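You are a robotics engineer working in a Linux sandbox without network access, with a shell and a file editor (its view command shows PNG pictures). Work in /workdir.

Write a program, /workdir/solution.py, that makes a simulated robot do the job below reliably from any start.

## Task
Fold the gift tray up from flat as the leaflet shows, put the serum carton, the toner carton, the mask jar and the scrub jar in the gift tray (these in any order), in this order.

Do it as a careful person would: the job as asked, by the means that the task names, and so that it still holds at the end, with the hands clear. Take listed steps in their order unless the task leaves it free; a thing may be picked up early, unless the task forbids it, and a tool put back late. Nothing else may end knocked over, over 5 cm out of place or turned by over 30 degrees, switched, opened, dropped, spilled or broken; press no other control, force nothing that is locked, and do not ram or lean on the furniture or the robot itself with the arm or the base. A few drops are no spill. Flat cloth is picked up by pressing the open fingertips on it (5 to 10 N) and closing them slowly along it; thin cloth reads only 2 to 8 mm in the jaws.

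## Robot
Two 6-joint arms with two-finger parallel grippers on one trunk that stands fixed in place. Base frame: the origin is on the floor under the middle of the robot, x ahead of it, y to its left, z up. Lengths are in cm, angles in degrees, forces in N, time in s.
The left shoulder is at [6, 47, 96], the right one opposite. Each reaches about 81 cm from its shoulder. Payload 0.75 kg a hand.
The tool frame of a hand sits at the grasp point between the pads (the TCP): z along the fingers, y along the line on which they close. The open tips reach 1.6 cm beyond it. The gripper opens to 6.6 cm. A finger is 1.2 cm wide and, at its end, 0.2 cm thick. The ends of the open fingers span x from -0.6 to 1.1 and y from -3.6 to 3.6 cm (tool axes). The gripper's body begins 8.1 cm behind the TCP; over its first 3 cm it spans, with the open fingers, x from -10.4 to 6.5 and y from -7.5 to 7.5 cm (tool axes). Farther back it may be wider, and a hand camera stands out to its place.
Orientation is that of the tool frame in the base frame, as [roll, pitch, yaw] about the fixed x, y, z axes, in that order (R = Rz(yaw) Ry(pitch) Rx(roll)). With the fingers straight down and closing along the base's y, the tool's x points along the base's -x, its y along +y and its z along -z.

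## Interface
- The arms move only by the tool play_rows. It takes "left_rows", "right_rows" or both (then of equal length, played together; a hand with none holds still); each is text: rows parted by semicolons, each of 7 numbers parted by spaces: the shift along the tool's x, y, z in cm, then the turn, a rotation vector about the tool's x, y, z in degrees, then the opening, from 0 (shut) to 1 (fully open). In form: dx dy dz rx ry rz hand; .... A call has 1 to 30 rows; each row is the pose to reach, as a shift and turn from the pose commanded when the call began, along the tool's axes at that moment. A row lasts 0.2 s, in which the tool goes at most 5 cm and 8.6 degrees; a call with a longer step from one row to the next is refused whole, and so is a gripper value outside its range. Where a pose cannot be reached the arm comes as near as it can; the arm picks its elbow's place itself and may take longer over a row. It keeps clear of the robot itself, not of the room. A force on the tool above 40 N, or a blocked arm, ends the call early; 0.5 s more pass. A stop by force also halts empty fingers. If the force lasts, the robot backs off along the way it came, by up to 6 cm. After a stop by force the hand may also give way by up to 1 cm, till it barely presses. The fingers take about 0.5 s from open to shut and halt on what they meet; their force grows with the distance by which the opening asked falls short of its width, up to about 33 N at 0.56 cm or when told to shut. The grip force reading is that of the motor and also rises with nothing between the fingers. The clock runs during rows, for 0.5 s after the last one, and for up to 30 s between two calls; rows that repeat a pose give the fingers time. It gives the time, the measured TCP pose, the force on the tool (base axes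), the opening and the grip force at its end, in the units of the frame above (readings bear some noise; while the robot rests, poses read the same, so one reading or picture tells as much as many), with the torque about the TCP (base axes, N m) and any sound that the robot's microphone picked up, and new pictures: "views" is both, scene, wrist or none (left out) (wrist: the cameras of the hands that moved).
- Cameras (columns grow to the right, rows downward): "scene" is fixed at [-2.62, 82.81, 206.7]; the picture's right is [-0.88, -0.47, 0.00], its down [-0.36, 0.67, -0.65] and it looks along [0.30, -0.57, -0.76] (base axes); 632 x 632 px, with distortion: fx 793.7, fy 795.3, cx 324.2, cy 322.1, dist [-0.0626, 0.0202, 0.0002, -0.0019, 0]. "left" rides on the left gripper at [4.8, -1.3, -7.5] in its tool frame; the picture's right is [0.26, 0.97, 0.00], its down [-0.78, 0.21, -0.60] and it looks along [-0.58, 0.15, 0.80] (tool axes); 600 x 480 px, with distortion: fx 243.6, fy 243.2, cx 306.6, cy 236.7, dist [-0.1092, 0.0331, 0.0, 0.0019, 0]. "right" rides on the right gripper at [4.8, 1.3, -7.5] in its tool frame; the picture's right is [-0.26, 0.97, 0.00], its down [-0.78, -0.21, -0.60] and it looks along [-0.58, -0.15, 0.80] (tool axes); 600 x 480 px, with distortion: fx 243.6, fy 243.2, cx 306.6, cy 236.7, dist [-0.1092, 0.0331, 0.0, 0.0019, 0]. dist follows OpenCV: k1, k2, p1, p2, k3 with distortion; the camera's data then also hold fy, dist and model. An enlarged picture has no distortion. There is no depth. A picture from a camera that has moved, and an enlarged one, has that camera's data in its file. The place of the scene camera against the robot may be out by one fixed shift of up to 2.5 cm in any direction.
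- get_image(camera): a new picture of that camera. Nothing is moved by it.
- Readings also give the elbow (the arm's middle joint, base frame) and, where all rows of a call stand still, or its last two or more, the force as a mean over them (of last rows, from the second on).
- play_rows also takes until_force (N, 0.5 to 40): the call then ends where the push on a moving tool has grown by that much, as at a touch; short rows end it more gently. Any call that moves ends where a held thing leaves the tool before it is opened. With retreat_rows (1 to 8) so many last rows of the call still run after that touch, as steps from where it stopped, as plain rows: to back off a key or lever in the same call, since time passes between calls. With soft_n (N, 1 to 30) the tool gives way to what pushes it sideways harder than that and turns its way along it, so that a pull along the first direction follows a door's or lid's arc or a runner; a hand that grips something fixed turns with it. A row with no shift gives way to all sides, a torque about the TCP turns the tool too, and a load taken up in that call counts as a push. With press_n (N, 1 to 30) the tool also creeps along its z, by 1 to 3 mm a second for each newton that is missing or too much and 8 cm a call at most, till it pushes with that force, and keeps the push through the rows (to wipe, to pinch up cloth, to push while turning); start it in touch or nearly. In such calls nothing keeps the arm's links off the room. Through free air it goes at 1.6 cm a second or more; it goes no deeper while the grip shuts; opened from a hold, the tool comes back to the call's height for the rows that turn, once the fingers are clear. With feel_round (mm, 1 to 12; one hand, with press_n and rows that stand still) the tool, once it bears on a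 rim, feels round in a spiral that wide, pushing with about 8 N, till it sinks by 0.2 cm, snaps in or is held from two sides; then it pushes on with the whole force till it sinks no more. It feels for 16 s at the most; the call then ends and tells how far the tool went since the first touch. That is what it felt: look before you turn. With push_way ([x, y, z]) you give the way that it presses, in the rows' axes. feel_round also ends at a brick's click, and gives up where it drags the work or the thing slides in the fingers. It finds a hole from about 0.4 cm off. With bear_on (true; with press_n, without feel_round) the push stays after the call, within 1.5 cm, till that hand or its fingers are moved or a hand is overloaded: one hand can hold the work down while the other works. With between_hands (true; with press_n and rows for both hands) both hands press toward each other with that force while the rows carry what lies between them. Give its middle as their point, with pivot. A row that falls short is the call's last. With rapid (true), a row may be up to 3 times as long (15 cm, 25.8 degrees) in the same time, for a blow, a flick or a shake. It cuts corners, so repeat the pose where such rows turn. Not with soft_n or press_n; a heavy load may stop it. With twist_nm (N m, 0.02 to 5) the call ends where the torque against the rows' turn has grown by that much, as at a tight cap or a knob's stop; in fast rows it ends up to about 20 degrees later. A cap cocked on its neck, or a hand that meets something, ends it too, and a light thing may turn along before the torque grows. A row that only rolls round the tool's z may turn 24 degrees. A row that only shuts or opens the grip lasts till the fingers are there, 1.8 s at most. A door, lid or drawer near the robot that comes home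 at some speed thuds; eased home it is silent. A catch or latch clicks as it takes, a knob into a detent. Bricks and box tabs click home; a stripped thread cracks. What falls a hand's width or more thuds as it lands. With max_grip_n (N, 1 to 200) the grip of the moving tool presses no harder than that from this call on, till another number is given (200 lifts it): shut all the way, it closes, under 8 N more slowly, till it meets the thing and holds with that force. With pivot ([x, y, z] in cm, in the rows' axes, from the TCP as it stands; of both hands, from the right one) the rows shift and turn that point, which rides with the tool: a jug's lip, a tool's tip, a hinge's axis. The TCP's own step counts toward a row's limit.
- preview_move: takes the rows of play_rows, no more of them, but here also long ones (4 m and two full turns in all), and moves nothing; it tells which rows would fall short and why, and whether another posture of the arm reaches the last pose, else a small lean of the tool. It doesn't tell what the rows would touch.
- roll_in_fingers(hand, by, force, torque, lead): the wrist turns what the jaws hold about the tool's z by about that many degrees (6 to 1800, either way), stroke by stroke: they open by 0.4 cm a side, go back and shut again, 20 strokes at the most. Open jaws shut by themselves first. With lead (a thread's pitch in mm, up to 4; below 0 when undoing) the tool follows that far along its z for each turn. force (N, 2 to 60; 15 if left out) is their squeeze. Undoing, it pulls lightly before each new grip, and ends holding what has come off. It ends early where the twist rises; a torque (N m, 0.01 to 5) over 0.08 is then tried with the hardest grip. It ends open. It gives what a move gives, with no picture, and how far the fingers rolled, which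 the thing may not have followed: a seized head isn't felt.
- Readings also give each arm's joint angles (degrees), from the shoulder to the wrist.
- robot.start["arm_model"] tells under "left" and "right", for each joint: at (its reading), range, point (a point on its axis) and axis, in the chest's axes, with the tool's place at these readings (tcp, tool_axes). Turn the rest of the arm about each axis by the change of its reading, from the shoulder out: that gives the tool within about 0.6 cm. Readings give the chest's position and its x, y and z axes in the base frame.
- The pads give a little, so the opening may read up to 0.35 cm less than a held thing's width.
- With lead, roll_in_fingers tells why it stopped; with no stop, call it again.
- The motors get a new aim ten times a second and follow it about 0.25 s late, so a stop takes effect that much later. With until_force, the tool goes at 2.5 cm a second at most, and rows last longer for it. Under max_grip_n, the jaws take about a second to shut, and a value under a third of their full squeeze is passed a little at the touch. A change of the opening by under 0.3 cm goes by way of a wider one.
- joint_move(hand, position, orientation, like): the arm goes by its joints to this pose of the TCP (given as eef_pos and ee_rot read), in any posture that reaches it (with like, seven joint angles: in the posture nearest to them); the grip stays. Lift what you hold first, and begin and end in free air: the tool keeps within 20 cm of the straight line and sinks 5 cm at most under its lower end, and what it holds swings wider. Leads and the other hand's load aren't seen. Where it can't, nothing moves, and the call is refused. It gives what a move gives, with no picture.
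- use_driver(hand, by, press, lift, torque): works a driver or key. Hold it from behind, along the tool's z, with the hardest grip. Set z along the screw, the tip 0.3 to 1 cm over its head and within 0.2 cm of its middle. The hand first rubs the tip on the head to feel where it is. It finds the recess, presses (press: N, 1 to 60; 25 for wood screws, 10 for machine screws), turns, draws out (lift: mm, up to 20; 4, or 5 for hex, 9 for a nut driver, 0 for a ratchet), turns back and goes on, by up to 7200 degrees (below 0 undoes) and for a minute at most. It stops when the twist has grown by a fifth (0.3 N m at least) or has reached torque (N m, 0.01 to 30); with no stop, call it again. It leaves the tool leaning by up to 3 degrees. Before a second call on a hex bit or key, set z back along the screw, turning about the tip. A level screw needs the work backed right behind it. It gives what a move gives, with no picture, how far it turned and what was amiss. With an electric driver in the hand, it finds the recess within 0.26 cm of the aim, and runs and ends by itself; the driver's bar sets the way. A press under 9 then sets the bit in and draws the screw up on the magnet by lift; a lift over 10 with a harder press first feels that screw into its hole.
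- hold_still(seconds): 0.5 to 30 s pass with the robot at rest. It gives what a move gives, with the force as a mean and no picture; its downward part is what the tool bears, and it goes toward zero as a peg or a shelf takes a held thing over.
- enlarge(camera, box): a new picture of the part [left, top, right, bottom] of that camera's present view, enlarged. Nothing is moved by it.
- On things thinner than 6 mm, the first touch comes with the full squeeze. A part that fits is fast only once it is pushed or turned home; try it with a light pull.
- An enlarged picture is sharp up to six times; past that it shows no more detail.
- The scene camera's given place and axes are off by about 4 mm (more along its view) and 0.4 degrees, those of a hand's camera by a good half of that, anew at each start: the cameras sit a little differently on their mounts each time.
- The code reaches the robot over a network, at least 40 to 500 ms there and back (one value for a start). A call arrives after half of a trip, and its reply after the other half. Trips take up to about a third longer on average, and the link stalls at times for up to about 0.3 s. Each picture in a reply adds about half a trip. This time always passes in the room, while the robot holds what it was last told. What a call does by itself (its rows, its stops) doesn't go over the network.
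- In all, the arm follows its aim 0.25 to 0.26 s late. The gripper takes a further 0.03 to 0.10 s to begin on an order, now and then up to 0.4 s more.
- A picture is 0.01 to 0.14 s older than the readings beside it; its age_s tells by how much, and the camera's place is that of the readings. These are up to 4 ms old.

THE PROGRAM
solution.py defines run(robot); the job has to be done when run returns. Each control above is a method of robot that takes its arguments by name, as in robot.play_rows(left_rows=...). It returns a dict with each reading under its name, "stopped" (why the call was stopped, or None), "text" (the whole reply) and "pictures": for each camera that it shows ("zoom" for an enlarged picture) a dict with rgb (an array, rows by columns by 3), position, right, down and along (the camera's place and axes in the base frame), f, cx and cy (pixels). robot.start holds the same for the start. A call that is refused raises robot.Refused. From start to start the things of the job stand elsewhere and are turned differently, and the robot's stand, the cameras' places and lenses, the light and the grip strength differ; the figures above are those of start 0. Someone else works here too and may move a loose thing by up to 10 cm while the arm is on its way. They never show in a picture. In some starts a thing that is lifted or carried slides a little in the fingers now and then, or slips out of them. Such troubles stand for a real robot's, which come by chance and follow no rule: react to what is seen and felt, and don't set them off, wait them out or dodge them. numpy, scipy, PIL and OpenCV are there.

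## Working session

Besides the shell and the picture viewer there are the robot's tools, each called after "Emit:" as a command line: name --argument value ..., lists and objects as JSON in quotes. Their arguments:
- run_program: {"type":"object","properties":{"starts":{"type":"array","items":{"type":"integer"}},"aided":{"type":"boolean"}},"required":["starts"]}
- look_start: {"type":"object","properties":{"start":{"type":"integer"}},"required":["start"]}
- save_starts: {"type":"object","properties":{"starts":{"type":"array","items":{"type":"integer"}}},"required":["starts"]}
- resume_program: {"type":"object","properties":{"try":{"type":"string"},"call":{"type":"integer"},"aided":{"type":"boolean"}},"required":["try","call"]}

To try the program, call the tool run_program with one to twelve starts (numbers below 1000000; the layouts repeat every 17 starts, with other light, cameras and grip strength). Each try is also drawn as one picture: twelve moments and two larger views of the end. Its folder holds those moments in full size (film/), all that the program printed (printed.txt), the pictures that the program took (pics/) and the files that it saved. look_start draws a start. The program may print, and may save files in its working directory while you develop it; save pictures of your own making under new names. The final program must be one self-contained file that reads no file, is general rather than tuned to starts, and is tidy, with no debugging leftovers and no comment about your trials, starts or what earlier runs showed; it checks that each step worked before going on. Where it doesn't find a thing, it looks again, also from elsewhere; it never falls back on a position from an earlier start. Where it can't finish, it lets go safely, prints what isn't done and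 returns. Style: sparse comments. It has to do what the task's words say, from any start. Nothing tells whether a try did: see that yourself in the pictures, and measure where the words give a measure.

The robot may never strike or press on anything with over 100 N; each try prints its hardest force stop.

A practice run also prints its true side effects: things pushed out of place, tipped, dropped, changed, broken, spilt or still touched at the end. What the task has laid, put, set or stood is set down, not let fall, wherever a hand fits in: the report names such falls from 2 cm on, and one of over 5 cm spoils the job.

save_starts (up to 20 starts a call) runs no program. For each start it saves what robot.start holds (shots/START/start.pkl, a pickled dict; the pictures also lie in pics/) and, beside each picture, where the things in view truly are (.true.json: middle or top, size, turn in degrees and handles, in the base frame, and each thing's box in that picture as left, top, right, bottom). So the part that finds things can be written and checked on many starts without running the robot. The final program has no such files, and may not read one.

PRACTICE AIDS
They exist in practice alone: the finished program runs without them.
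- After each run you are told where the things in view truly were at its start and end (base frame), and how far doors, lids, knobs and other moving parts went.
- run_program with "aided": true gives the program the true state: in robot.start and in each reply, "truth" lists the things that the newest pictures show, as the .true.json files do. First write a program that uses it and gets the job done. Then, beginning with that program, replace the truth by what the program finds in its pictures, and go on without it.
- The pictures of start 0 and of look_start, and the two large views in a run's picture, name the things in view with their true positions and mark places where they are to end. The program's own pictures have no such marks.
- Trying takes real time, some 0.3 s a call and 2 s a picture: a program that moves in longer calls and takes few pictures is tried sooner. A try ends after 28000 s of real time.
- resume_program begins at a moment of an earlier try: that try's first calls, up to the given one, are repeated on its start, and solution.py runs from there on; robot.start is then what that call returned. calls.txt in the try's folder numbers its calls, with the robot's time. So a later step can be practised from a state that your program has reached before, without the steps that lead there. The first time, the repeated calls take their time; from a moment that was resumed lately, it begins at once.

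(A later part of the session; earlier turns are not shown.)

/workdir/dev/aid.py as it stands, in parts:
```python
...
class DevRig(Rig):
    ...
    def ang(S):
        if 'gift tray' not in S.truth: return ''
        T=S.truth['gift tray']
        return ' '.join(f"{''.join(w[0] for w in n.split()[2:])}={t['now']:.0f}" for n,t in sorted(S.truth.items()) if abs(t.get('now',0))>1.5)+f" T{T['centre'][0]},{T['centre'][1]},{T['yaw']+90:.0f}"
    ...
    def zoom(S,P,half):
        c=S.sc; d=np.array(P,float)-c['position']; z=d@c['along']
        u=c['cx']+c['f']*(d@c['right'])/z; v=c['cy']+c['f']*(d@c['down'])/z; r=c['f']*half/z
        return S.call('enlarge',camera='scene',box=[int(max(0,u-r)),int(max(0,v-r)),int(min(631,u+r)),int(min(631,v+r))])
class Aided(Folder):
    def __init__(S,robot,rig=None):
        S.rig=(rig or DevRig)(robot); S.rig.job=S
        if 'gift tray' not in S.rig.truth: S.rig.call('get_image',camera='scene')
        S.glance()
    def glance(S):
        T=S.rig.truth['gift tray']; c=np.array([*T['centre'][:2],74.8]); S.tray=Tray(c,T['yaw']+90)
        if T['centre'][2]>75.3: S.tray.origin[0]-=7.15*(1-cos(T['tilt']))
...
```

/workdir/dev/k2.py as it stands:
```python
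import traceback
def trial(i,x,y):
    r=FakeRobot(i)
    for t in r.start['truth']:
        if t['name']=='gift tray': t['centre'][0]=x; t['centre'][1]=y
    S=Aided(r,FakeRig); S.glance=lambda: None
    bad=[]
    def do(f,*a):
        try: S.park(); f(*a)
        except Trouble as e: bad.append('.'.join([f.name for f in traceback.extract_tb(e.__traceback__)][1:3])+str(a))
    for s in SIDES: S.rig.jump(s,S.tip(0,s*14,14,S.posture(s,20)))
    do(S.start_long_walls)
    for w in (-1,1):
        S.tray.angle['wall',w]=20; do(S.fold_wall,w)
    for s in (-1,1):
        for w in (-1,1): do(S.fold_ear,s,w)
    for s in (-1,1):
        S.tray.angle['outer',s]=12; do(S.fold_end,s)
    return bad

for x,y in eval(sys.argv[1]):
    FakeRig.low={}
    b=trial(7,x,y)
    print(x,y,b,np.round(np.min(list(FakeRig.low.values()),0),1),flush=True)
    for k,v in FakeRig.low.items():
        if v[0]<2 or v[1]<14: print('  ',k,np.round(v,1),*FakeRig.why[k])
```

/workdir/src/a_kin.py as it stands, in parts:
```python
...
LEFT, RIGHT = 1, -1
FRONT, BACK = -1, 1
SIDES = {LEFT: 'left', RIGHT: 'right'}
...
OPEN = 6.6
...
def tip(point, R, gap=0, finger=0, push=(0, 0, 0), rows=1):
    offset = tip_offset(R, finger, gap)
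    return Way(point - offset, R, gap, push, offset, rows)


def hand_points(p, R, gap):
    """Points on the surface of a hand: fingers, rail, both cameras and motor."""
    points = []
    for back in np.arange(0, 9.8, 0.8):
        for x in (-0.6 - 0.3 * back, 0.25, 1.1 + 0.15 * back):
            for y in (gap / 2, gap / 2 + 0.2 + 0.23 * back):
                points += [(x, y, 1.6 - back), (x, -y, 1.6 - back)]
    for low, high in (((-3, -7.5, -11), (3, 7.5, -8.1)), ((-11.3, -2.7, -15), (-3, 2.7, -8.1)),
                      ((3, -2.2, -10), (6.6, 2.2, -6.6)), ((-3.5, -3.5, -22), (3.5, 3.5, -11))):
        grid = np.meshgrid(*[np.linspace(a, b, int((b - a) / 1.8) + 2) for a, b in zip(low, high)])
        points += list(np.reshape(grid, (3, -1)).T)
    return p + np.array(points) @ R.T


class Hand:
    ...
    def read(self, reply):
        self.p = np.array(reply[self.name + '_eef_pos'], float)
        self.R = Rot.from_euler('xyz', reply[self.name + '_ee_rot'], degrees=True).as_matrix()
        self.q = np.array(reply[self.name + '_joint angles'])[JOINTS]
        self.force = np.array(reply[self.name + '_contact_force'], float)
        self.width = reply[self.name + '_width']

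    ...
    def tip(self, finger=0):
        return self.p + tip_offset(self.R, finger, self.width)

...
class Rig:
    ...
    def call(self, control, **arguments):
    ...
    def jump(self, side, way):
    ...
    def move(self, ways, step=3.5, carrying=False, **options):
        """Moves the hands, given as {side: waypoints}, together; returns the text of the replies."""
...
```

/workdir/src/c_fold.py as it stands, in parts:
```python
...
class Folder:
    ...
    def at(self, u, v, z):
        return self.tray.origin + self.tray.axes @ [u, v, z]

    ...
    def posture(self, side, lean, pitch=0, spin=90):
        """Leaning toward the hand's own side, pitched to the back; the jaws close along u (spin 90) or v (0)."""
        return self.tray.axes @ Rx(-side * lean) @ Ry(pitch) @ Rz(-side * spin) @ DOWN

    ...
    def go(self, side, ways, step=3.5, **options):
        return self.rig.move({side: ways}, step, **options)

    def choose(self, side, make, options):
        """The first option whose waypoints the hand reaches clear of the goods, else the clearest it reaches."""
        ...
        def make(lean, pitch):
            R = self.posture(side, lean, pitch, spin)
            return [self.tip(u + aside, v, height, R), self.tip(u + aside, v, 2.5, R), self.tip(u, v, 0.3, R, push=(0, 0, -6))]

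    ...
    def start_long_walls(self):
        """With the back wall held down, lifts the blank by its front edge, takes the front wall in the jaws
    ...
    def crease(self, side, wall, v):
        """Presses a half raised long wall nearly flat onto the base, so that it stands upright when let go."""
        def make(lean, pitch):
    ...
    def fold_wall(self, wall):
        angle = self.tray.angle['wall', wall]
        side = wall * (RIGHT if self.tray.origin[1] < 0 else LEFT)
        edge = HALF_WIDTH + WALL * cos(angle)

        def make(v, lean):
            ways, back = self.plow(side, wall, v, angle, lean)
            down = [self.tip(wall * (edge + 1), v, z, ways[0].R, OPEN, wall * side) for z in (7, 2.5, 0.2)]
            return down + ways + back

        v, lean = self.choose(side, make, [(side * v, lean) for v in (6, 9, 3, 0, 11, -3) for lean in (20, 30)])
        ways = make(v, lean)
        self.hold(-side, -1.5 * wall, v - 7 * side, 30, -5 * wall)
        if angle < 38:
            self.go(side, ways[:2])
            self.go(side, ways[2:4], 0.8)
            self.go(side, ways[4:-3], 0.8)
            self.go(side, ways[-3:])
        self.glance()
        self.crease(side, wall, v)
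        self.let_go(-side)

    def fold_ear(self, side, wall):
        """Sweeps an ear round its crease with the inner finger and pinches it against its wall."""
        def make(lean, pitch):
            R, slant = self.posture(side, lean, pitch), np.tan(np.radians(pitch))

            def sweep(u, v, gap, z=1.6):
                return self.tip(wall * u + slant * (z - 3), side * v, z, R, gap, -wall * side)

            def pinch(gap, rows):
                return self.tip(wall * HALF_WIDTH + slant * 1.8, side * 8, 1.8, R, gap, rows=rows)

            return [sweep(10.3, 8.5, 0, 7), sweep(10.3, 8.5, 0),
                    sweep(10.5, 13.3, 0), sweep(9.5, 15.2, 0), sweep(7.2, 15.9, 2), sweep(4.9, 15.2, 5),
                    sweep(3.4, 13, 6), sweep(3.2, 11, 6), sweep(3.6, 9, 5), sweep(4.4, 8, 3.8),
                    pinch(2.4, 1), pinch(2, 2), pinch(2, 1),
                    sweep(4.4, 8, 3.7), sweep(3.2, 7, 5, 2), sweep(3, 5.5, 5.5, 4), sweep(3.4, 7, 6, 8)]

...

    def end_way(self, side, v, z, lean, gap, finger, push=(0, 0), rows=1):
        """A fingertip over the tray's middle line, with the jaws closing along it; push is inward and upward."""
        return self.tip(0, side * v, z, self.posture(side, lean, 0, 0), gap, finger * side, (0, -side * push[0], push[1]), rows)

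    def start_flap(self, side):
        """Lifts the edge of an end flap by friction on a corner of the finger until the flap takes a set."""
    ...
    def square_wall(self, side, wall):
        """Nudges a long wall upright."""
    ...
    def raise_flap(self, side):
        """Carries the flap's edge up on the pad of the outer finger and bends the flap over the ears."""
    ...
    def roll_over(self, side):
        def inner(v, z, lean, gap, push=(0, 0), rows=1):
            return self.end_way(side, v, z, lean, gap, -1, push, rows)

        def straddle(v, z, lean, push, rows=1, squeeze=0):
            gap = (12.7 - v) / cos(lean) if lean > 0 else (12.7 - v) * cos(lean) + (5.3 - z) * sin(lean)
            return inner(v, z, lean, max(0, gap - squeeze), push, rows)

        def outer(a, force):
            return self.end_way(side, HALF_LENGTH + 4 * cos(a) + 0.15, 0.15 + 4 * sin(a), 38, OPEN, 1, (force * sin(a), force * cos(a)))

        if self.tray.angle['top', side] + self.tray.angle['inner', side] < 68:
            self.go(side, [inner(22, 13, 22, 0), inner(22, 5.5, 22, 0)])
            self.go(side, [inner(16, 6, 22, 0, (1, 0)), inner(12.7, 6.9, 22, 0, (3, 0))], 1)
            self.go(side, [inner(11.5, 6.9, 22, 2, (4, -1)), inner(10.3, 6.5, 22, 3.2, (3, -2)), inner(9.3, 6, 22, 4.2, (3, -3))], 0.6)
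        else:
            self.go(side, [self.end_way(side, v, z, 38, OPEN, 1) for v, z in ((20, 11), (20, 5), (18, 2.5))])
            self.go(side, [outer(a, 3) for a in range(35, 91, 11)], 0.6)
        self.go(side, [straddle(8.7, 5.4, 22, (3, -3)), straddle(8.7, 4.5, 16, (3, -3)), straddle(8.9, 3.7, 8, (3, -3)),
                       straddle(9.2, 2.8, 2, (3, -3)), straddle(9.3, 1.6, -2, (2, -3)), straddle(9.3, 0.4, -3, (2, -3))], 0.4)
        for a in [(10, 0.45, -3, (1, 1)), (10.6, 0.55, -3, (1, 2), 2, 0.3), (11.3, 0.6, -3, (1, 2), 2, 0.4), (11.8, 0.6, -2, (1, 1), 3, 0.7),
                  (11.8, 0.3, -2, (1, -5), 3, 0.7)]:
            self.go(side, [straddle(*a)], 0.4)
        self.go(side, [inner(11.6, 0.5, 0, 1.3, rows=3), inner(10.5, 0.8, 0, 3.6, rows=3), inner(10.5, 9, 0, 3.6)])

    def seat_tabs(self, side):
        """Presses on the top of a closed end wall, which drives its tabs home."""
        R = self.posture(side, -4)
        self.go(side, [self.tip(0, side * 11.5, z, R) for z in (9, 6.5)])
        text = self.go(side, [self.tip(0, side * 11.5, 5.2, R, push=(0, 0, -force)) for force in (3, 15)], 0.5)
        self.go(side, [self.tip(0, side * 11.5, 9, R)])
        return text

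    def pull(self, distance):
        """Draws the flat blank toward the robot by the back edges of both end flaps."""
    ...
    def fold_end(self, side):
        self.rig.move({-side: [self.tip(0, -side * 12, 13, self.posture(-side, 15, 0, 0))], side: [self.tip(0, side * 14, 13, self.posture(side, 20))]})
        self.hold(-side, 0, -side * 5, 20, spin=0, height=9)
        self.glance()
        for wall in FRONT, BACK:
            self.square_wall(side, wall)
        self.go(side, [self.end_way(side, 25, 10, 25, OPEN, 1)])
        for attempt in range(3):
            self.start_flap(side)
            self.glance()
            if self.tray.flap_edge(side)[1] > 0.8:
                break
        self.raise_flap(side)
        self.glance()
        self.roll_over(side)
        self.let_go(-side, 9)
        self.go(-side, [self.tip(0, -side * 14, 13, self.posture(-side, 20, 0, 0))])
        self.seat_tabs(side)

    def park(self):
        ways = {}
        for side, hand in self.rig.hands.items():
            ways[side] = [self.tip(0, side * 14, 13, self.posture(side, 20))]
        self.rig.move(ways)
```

View /tmp/m.png

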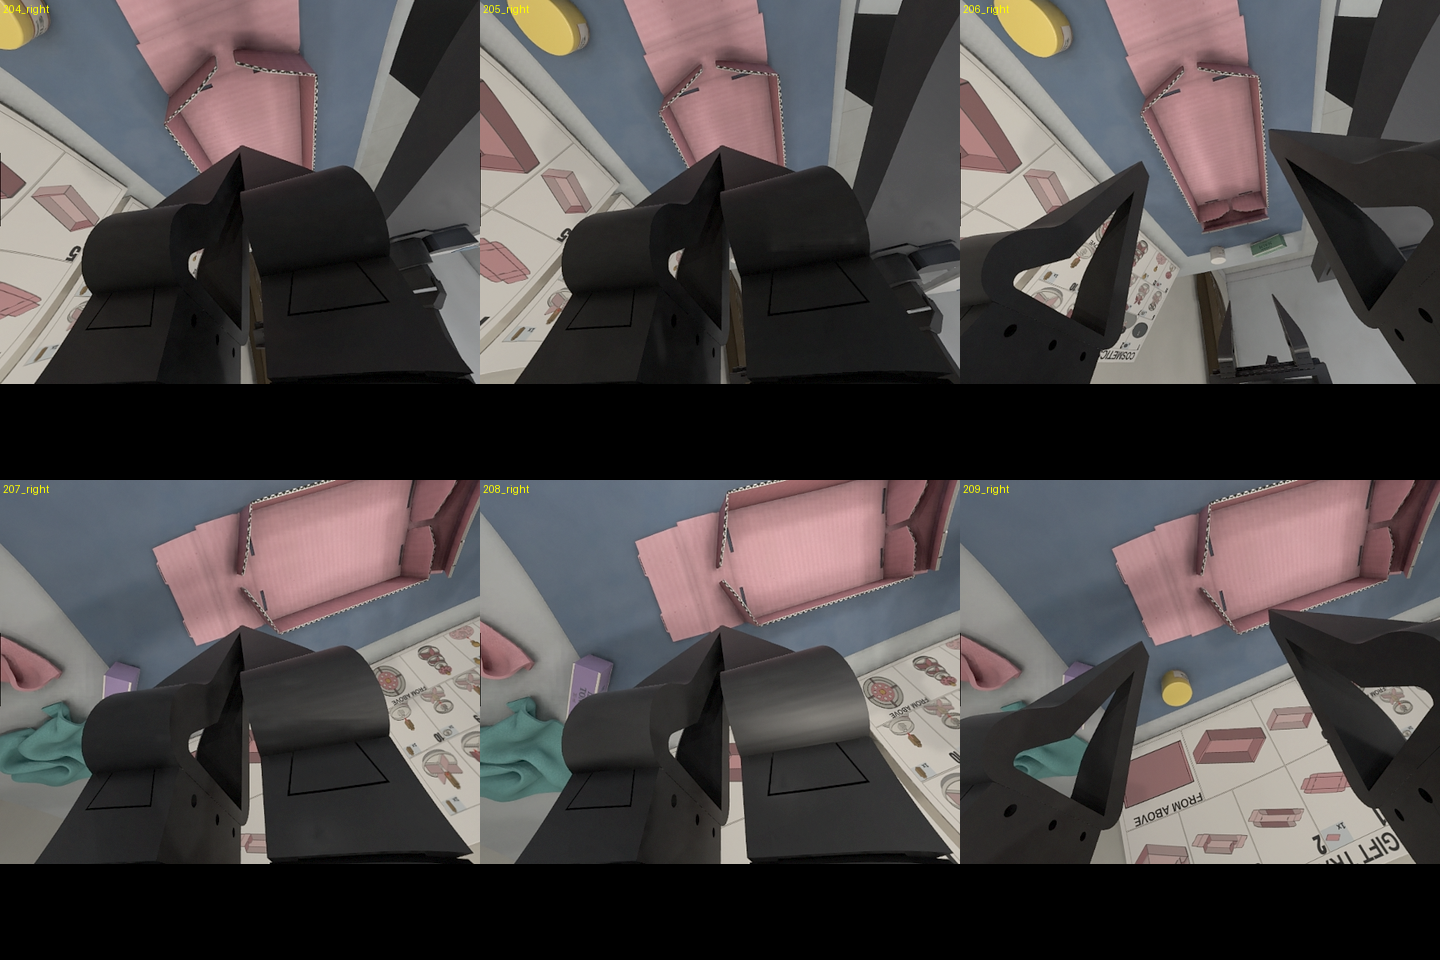

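```bash
cd /workdir; python3 - <<'E'
s=open('src/a_kin.py').read()
s=s.replace("((-11.3, -2.7, -15), (-3, 2.7, -8.1))","((-10.6, -2.7, -15), (-3, 2.7, -8.1))")
open('src/a_kin.py','w').write(s)
s=open('src/c_fold.py').read()
s=s.replace("""    def end_way(self, side, v, z, lean, gap, finger, push=(0, 0), rows=1):""","""    def end_way(self, side, v, z, lean, gap, finger, push=(0, 0), rows=1, pitch=0):""")
s=s.replace("self.posture(side, lean, 0, 0), gap, finger * side,","self.posture(side, lean, pitch, 0), gap, finger * side,")
s=s.replace("""            return self.end_way(side, v, z, lean, gap, -1, push, rows)
""","""            return self.end_way(side, v, z, lean, gap, -1, push, rows, pitch)
""")
s=s.replace("""        if self.tray.angle['top', side] + self.tray.angle['inner', side] < 68:""","""        pitch, = self.choose(side, lambda pitch: [self.end_way(side, 8.5, z, -4, 3.6, -1, pitch=pitch) for z in (0.3, 9)],
                             [(0,), (-6,), (-12,), (-18,)])
        if self.tray.angle['top', side] + self.tray.angle['inner', side] < 68:""")
s=s.replace("""        R = self.posture(side, -4)
        self.go(side, [self.tip(0, side * 11.5, z, R) for z in (9, 6.5)])
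""","""        def make(pitch):
            return [self.tip(0, side * 11.5, z, self.posture(side, -4, pitch)) for z in (9, 6.5)]

        ways = make(*self.choose(side, make, [(0,), (-8,), (-16,), (-24,)]))
        R = ways[0].R
        self.go(side, ways)
""")
s=s.replace("""        self.glance()
        self.crease(side, wall, v)""","""        self.crease(side, wall, v)""")
s=s.replace("""        self.glance()
        for wall in FRONT, BACK:
            self.square_wall(side, wall)""","""        for wall in FRONT, BACK:
            self.square_wall(side, wall)""")
s=s.replace("""            self.start_flap(side)
            self.glance()""","""            self.start_flap(side)
            self.peek(side)""")
s=s.replace("""        self.raise_flap(side)
        self.glance()""","""        self.raise_flap(side)
        self.peek(side)""")
s=s.replace("""    def park(self):
        ways = {}
        for side, hand in self.rig.hands.items():
            ways[side] = [self.tip(0, side * 14, 13, self.posture(side, 20))]
        self.rig.move(ways)
""","""    def look(self):
        self.rig.move({side: [self.tip(0, side * 17, 20, self.posture(side, 10), OPEN)] for side in SIDES})
        self.glance(LEFT, RIGHT)

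    def peek(self, side):
        self.go(side, [self.tip(0, side * 19, 16, self.posture(side, 15, 0, 0), OPEN)])
        self.glance(side)
""")
open('src/c_fold.py','w').write(s)
s=open('dev/aid.py').read()
s=s.replace("""        S.glance()
    def glance(S):
""","""        S.k=0; S.glance()
    def glance(S,*sides):
        if sides and not hasattr(S.rig,'low'):
            pics={'scene':S.rig.zoom(S.at(0,0,2),30)['pictures']['zoom']}
            for s in sides: pics[s]=S.rig.call('get_image',camera=SIDES[s])['pictures'][SIDES[s]]
            pickle.dump(dict(pics=pics,hands={s:(H.p,H.R,H.width) for s,H in S.rig.hands.items()},truth=S.rig.truth,call=S.rig.n),open(f'g{S.k:02d}.pkl','wb')); S.k+=1
            print('glance',S.k-1,S.rig.ang())
""")
open('dev/aid.py','w').write(s)
s=open('dev/k2.py').read()
s=s.replace("S.glance=lambda: None","S.glance=lambda *a: None").replace("S.park()","S.look()")
open('dev/k2.py','w').write(s)
E
cat > dev/e31.py <<'E'
def run(robot):
    S=Aided(robot)
    for s in SIDES: S.rig.jump(s,S.tip(0,s*17,20,S.posture(s,10)))
    S.look()
    x=S.tray.origin[0]
    if x>42.5:
        S.pull(np.clip(x-40,4.6,8.85)); S.look()
    S.start_long_walls()
    for w in (FRONT,BACK):
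        S.look(); S.fold_wall(w)
    for s in (-1,1):
        for w in (FRONT,BACK):
            S.look(); S.fold_ear(s,w)
    for s in (-1,1):
        S.look(); S.fold_end(s)
    S.look()
E
./kk "[(38,8),(42.5,-11),(43.5,8)]"; RES=7 ./mk2 dev/e31.py
```

```text
38 8 [] [ 0.6 19.6 15.2]
   do.fold_ear:448 [ 1.9 25.  23.4] 10 11 [-10.6  -2.7  -9.8] [-10.6   2.7  -8.1] [-6.1  7.   0.2] [-6.3 -8.   1.6]
   do.fold_ear:449 [ 1.9 25.8 23.3] 0 4 [-10.6  -2.7  -9.8] [-10.6   1.3  -8.1] [-6.1  7.   0.2] [-7.2 -8.   1.8]
   do.fold_ear:450 [ 0.6 26.4 24.2] 4 10 [-10.6  -2.7 -11.6] [-10.6   2.7  -8.1] [-6.1  7.   0.2] [-5.7 -6.   3.3]
   fold_ear.let_go:334 [ 0.9 24.9 24.1] 2 4 [-10.6   2.7  -9.8] [-10.6  -2.7  -8.1] [-6.1  7.   6.1] [-6.4 -7.   8. ]
42.5 -11 [] [ 0.6 17.8 19.7]
   do.fold_ear:448 [ 1.8 30.  27.9] 10 11 [-10.6  -0.   -9.8] [-10.6   2.7  -8.1] [6.1 7.  0.2] [ 6.3 -8.   1.6]
   do.fold_ear:449 [ 1.8 30.1 27.8] 0 4 [-10.6  -0.   -9.8] [-10.6   2.7  -8.1] [6.1 7.  0.2] [ 7.1 -8.   1.8]
   do.fold_ear:450 [ 0.6 30.8 28.7] 4 10 [-10.6  -2.7  -8.1] [-10.6   2.7 -11.5] [-5.7  6.   3.3] [-6.1 -7.   0.1]
   fold_ear.let_go:334 [ 0.9 29.3 28.6] 2 4 [-10.6   2.7  -8.1] [-10.6  -2.7  -9.8] [-6.4  7.   8. ] [-6.1 -7.   6.1]
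43.5 8 [] [ 0.6 18.4 20.7]
   fold_wall.crease:402 [ 1.2 28.9 21.5] 48 49 [-7.6 -2.7 -8.1] [-10.6  -2.7  -8.1] [3.4 6.  2. ] [-1.5 -1.   0.1]
   do.fold_ear:448 [ 1.8 30.8 28.9] 10 11 [-10.6  -2.7  -8.1] [-10.6   0.   -9.8] [6.3 8.  1.6] [ 6.1 -7.   0.2]
   do.fold_ear:449 [ 1.8 31.7 28.8] 0 4 [-10.6  -2.7  -8.1] [-10.6   0.   -9.8] [7.1 8.  1.8] [ 6.1 -7.   0.2]
   do.fold_ear:450 [ 0.6 32.5 29.7] 4 10 [-10.6  -2.7 -11.6] [-10.6   2.7  -8.1] [-6.1  7.   0.1] [-5.7 -6.   3.3]
   fold_ear.let_go:334 [ 0.9 31.1 29.6] 2 4 [-10.6   2.7  -9.8] [-10.6  -2.7  -8.1] [-6.1  7.   6.1] [-6.4 -7.   8. ]
```

```bash
cd /workdir; python3 - <<'E'
s=open('src/c_fold.py').read()
s=s.replace("""            def sweep(u, v, gap, z=1.6):
                return self.tip(wall * u + slant * (z - 3), side * v, z, R, gap, -wall * side)
""","""            def sweep(u, v, gap, z=1.6, more=0):
                return self.tip(wall * u + slant * (z - 3), side * v, z, self.posture(side, lean + more, pitch), gap, -wall * side)
""")
s=s.replace("sweep(3.2, 7, 5, 2), sweep(3, 5.5, 5.5, 4), sweep(3.4, 7, 6, 8)]","sweep(3.2, 7, 5, 2, 3), sweep(3, 5.5, 5.5, 4, 7), sweep(3.4, 7, 6, 7.5, 7), sweep(3.4, 12, 6, 10)]")
s=s.replace("sweep(10.3, 8.5, 0, 7), sweep(10.3, 8.5, 0),","sweep(10.3, 9.5, 0, 7), sweep(10.3, 9.5, 0),")
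open('src/c_fold.py','w').write(s)
E
./kk "[(38,8)]"; RES=7 ./mk2 dev/e31.py
```

```text
38 8 [] [ 1.8 19.6 15.2]
   do.fold_ear:448 [ 1.9 25.  23.4] 10 11 [-10.6  -2.7  -9.8] [-10.6   2.7  -8.1] [-6.1  7.   0.2] [-6.3 -8.   1.6]
   do.fold_ear:449 [ 1.9 25.8 23.3] 0 4 [-10.6  -2.7  -9.8] [-10.6   1.3  -8.1] [-6.1  7.   0.2] [-7.2 -8.   1.8]
   do.fold_ear:450 [ 1.8 26.4 24.1] 0 14 [-10.6  -2.7  -9.8] [-10.6   2.7  -8.1] [-6.1  7.   0.2] [-6.3 -8.   1.6]
```

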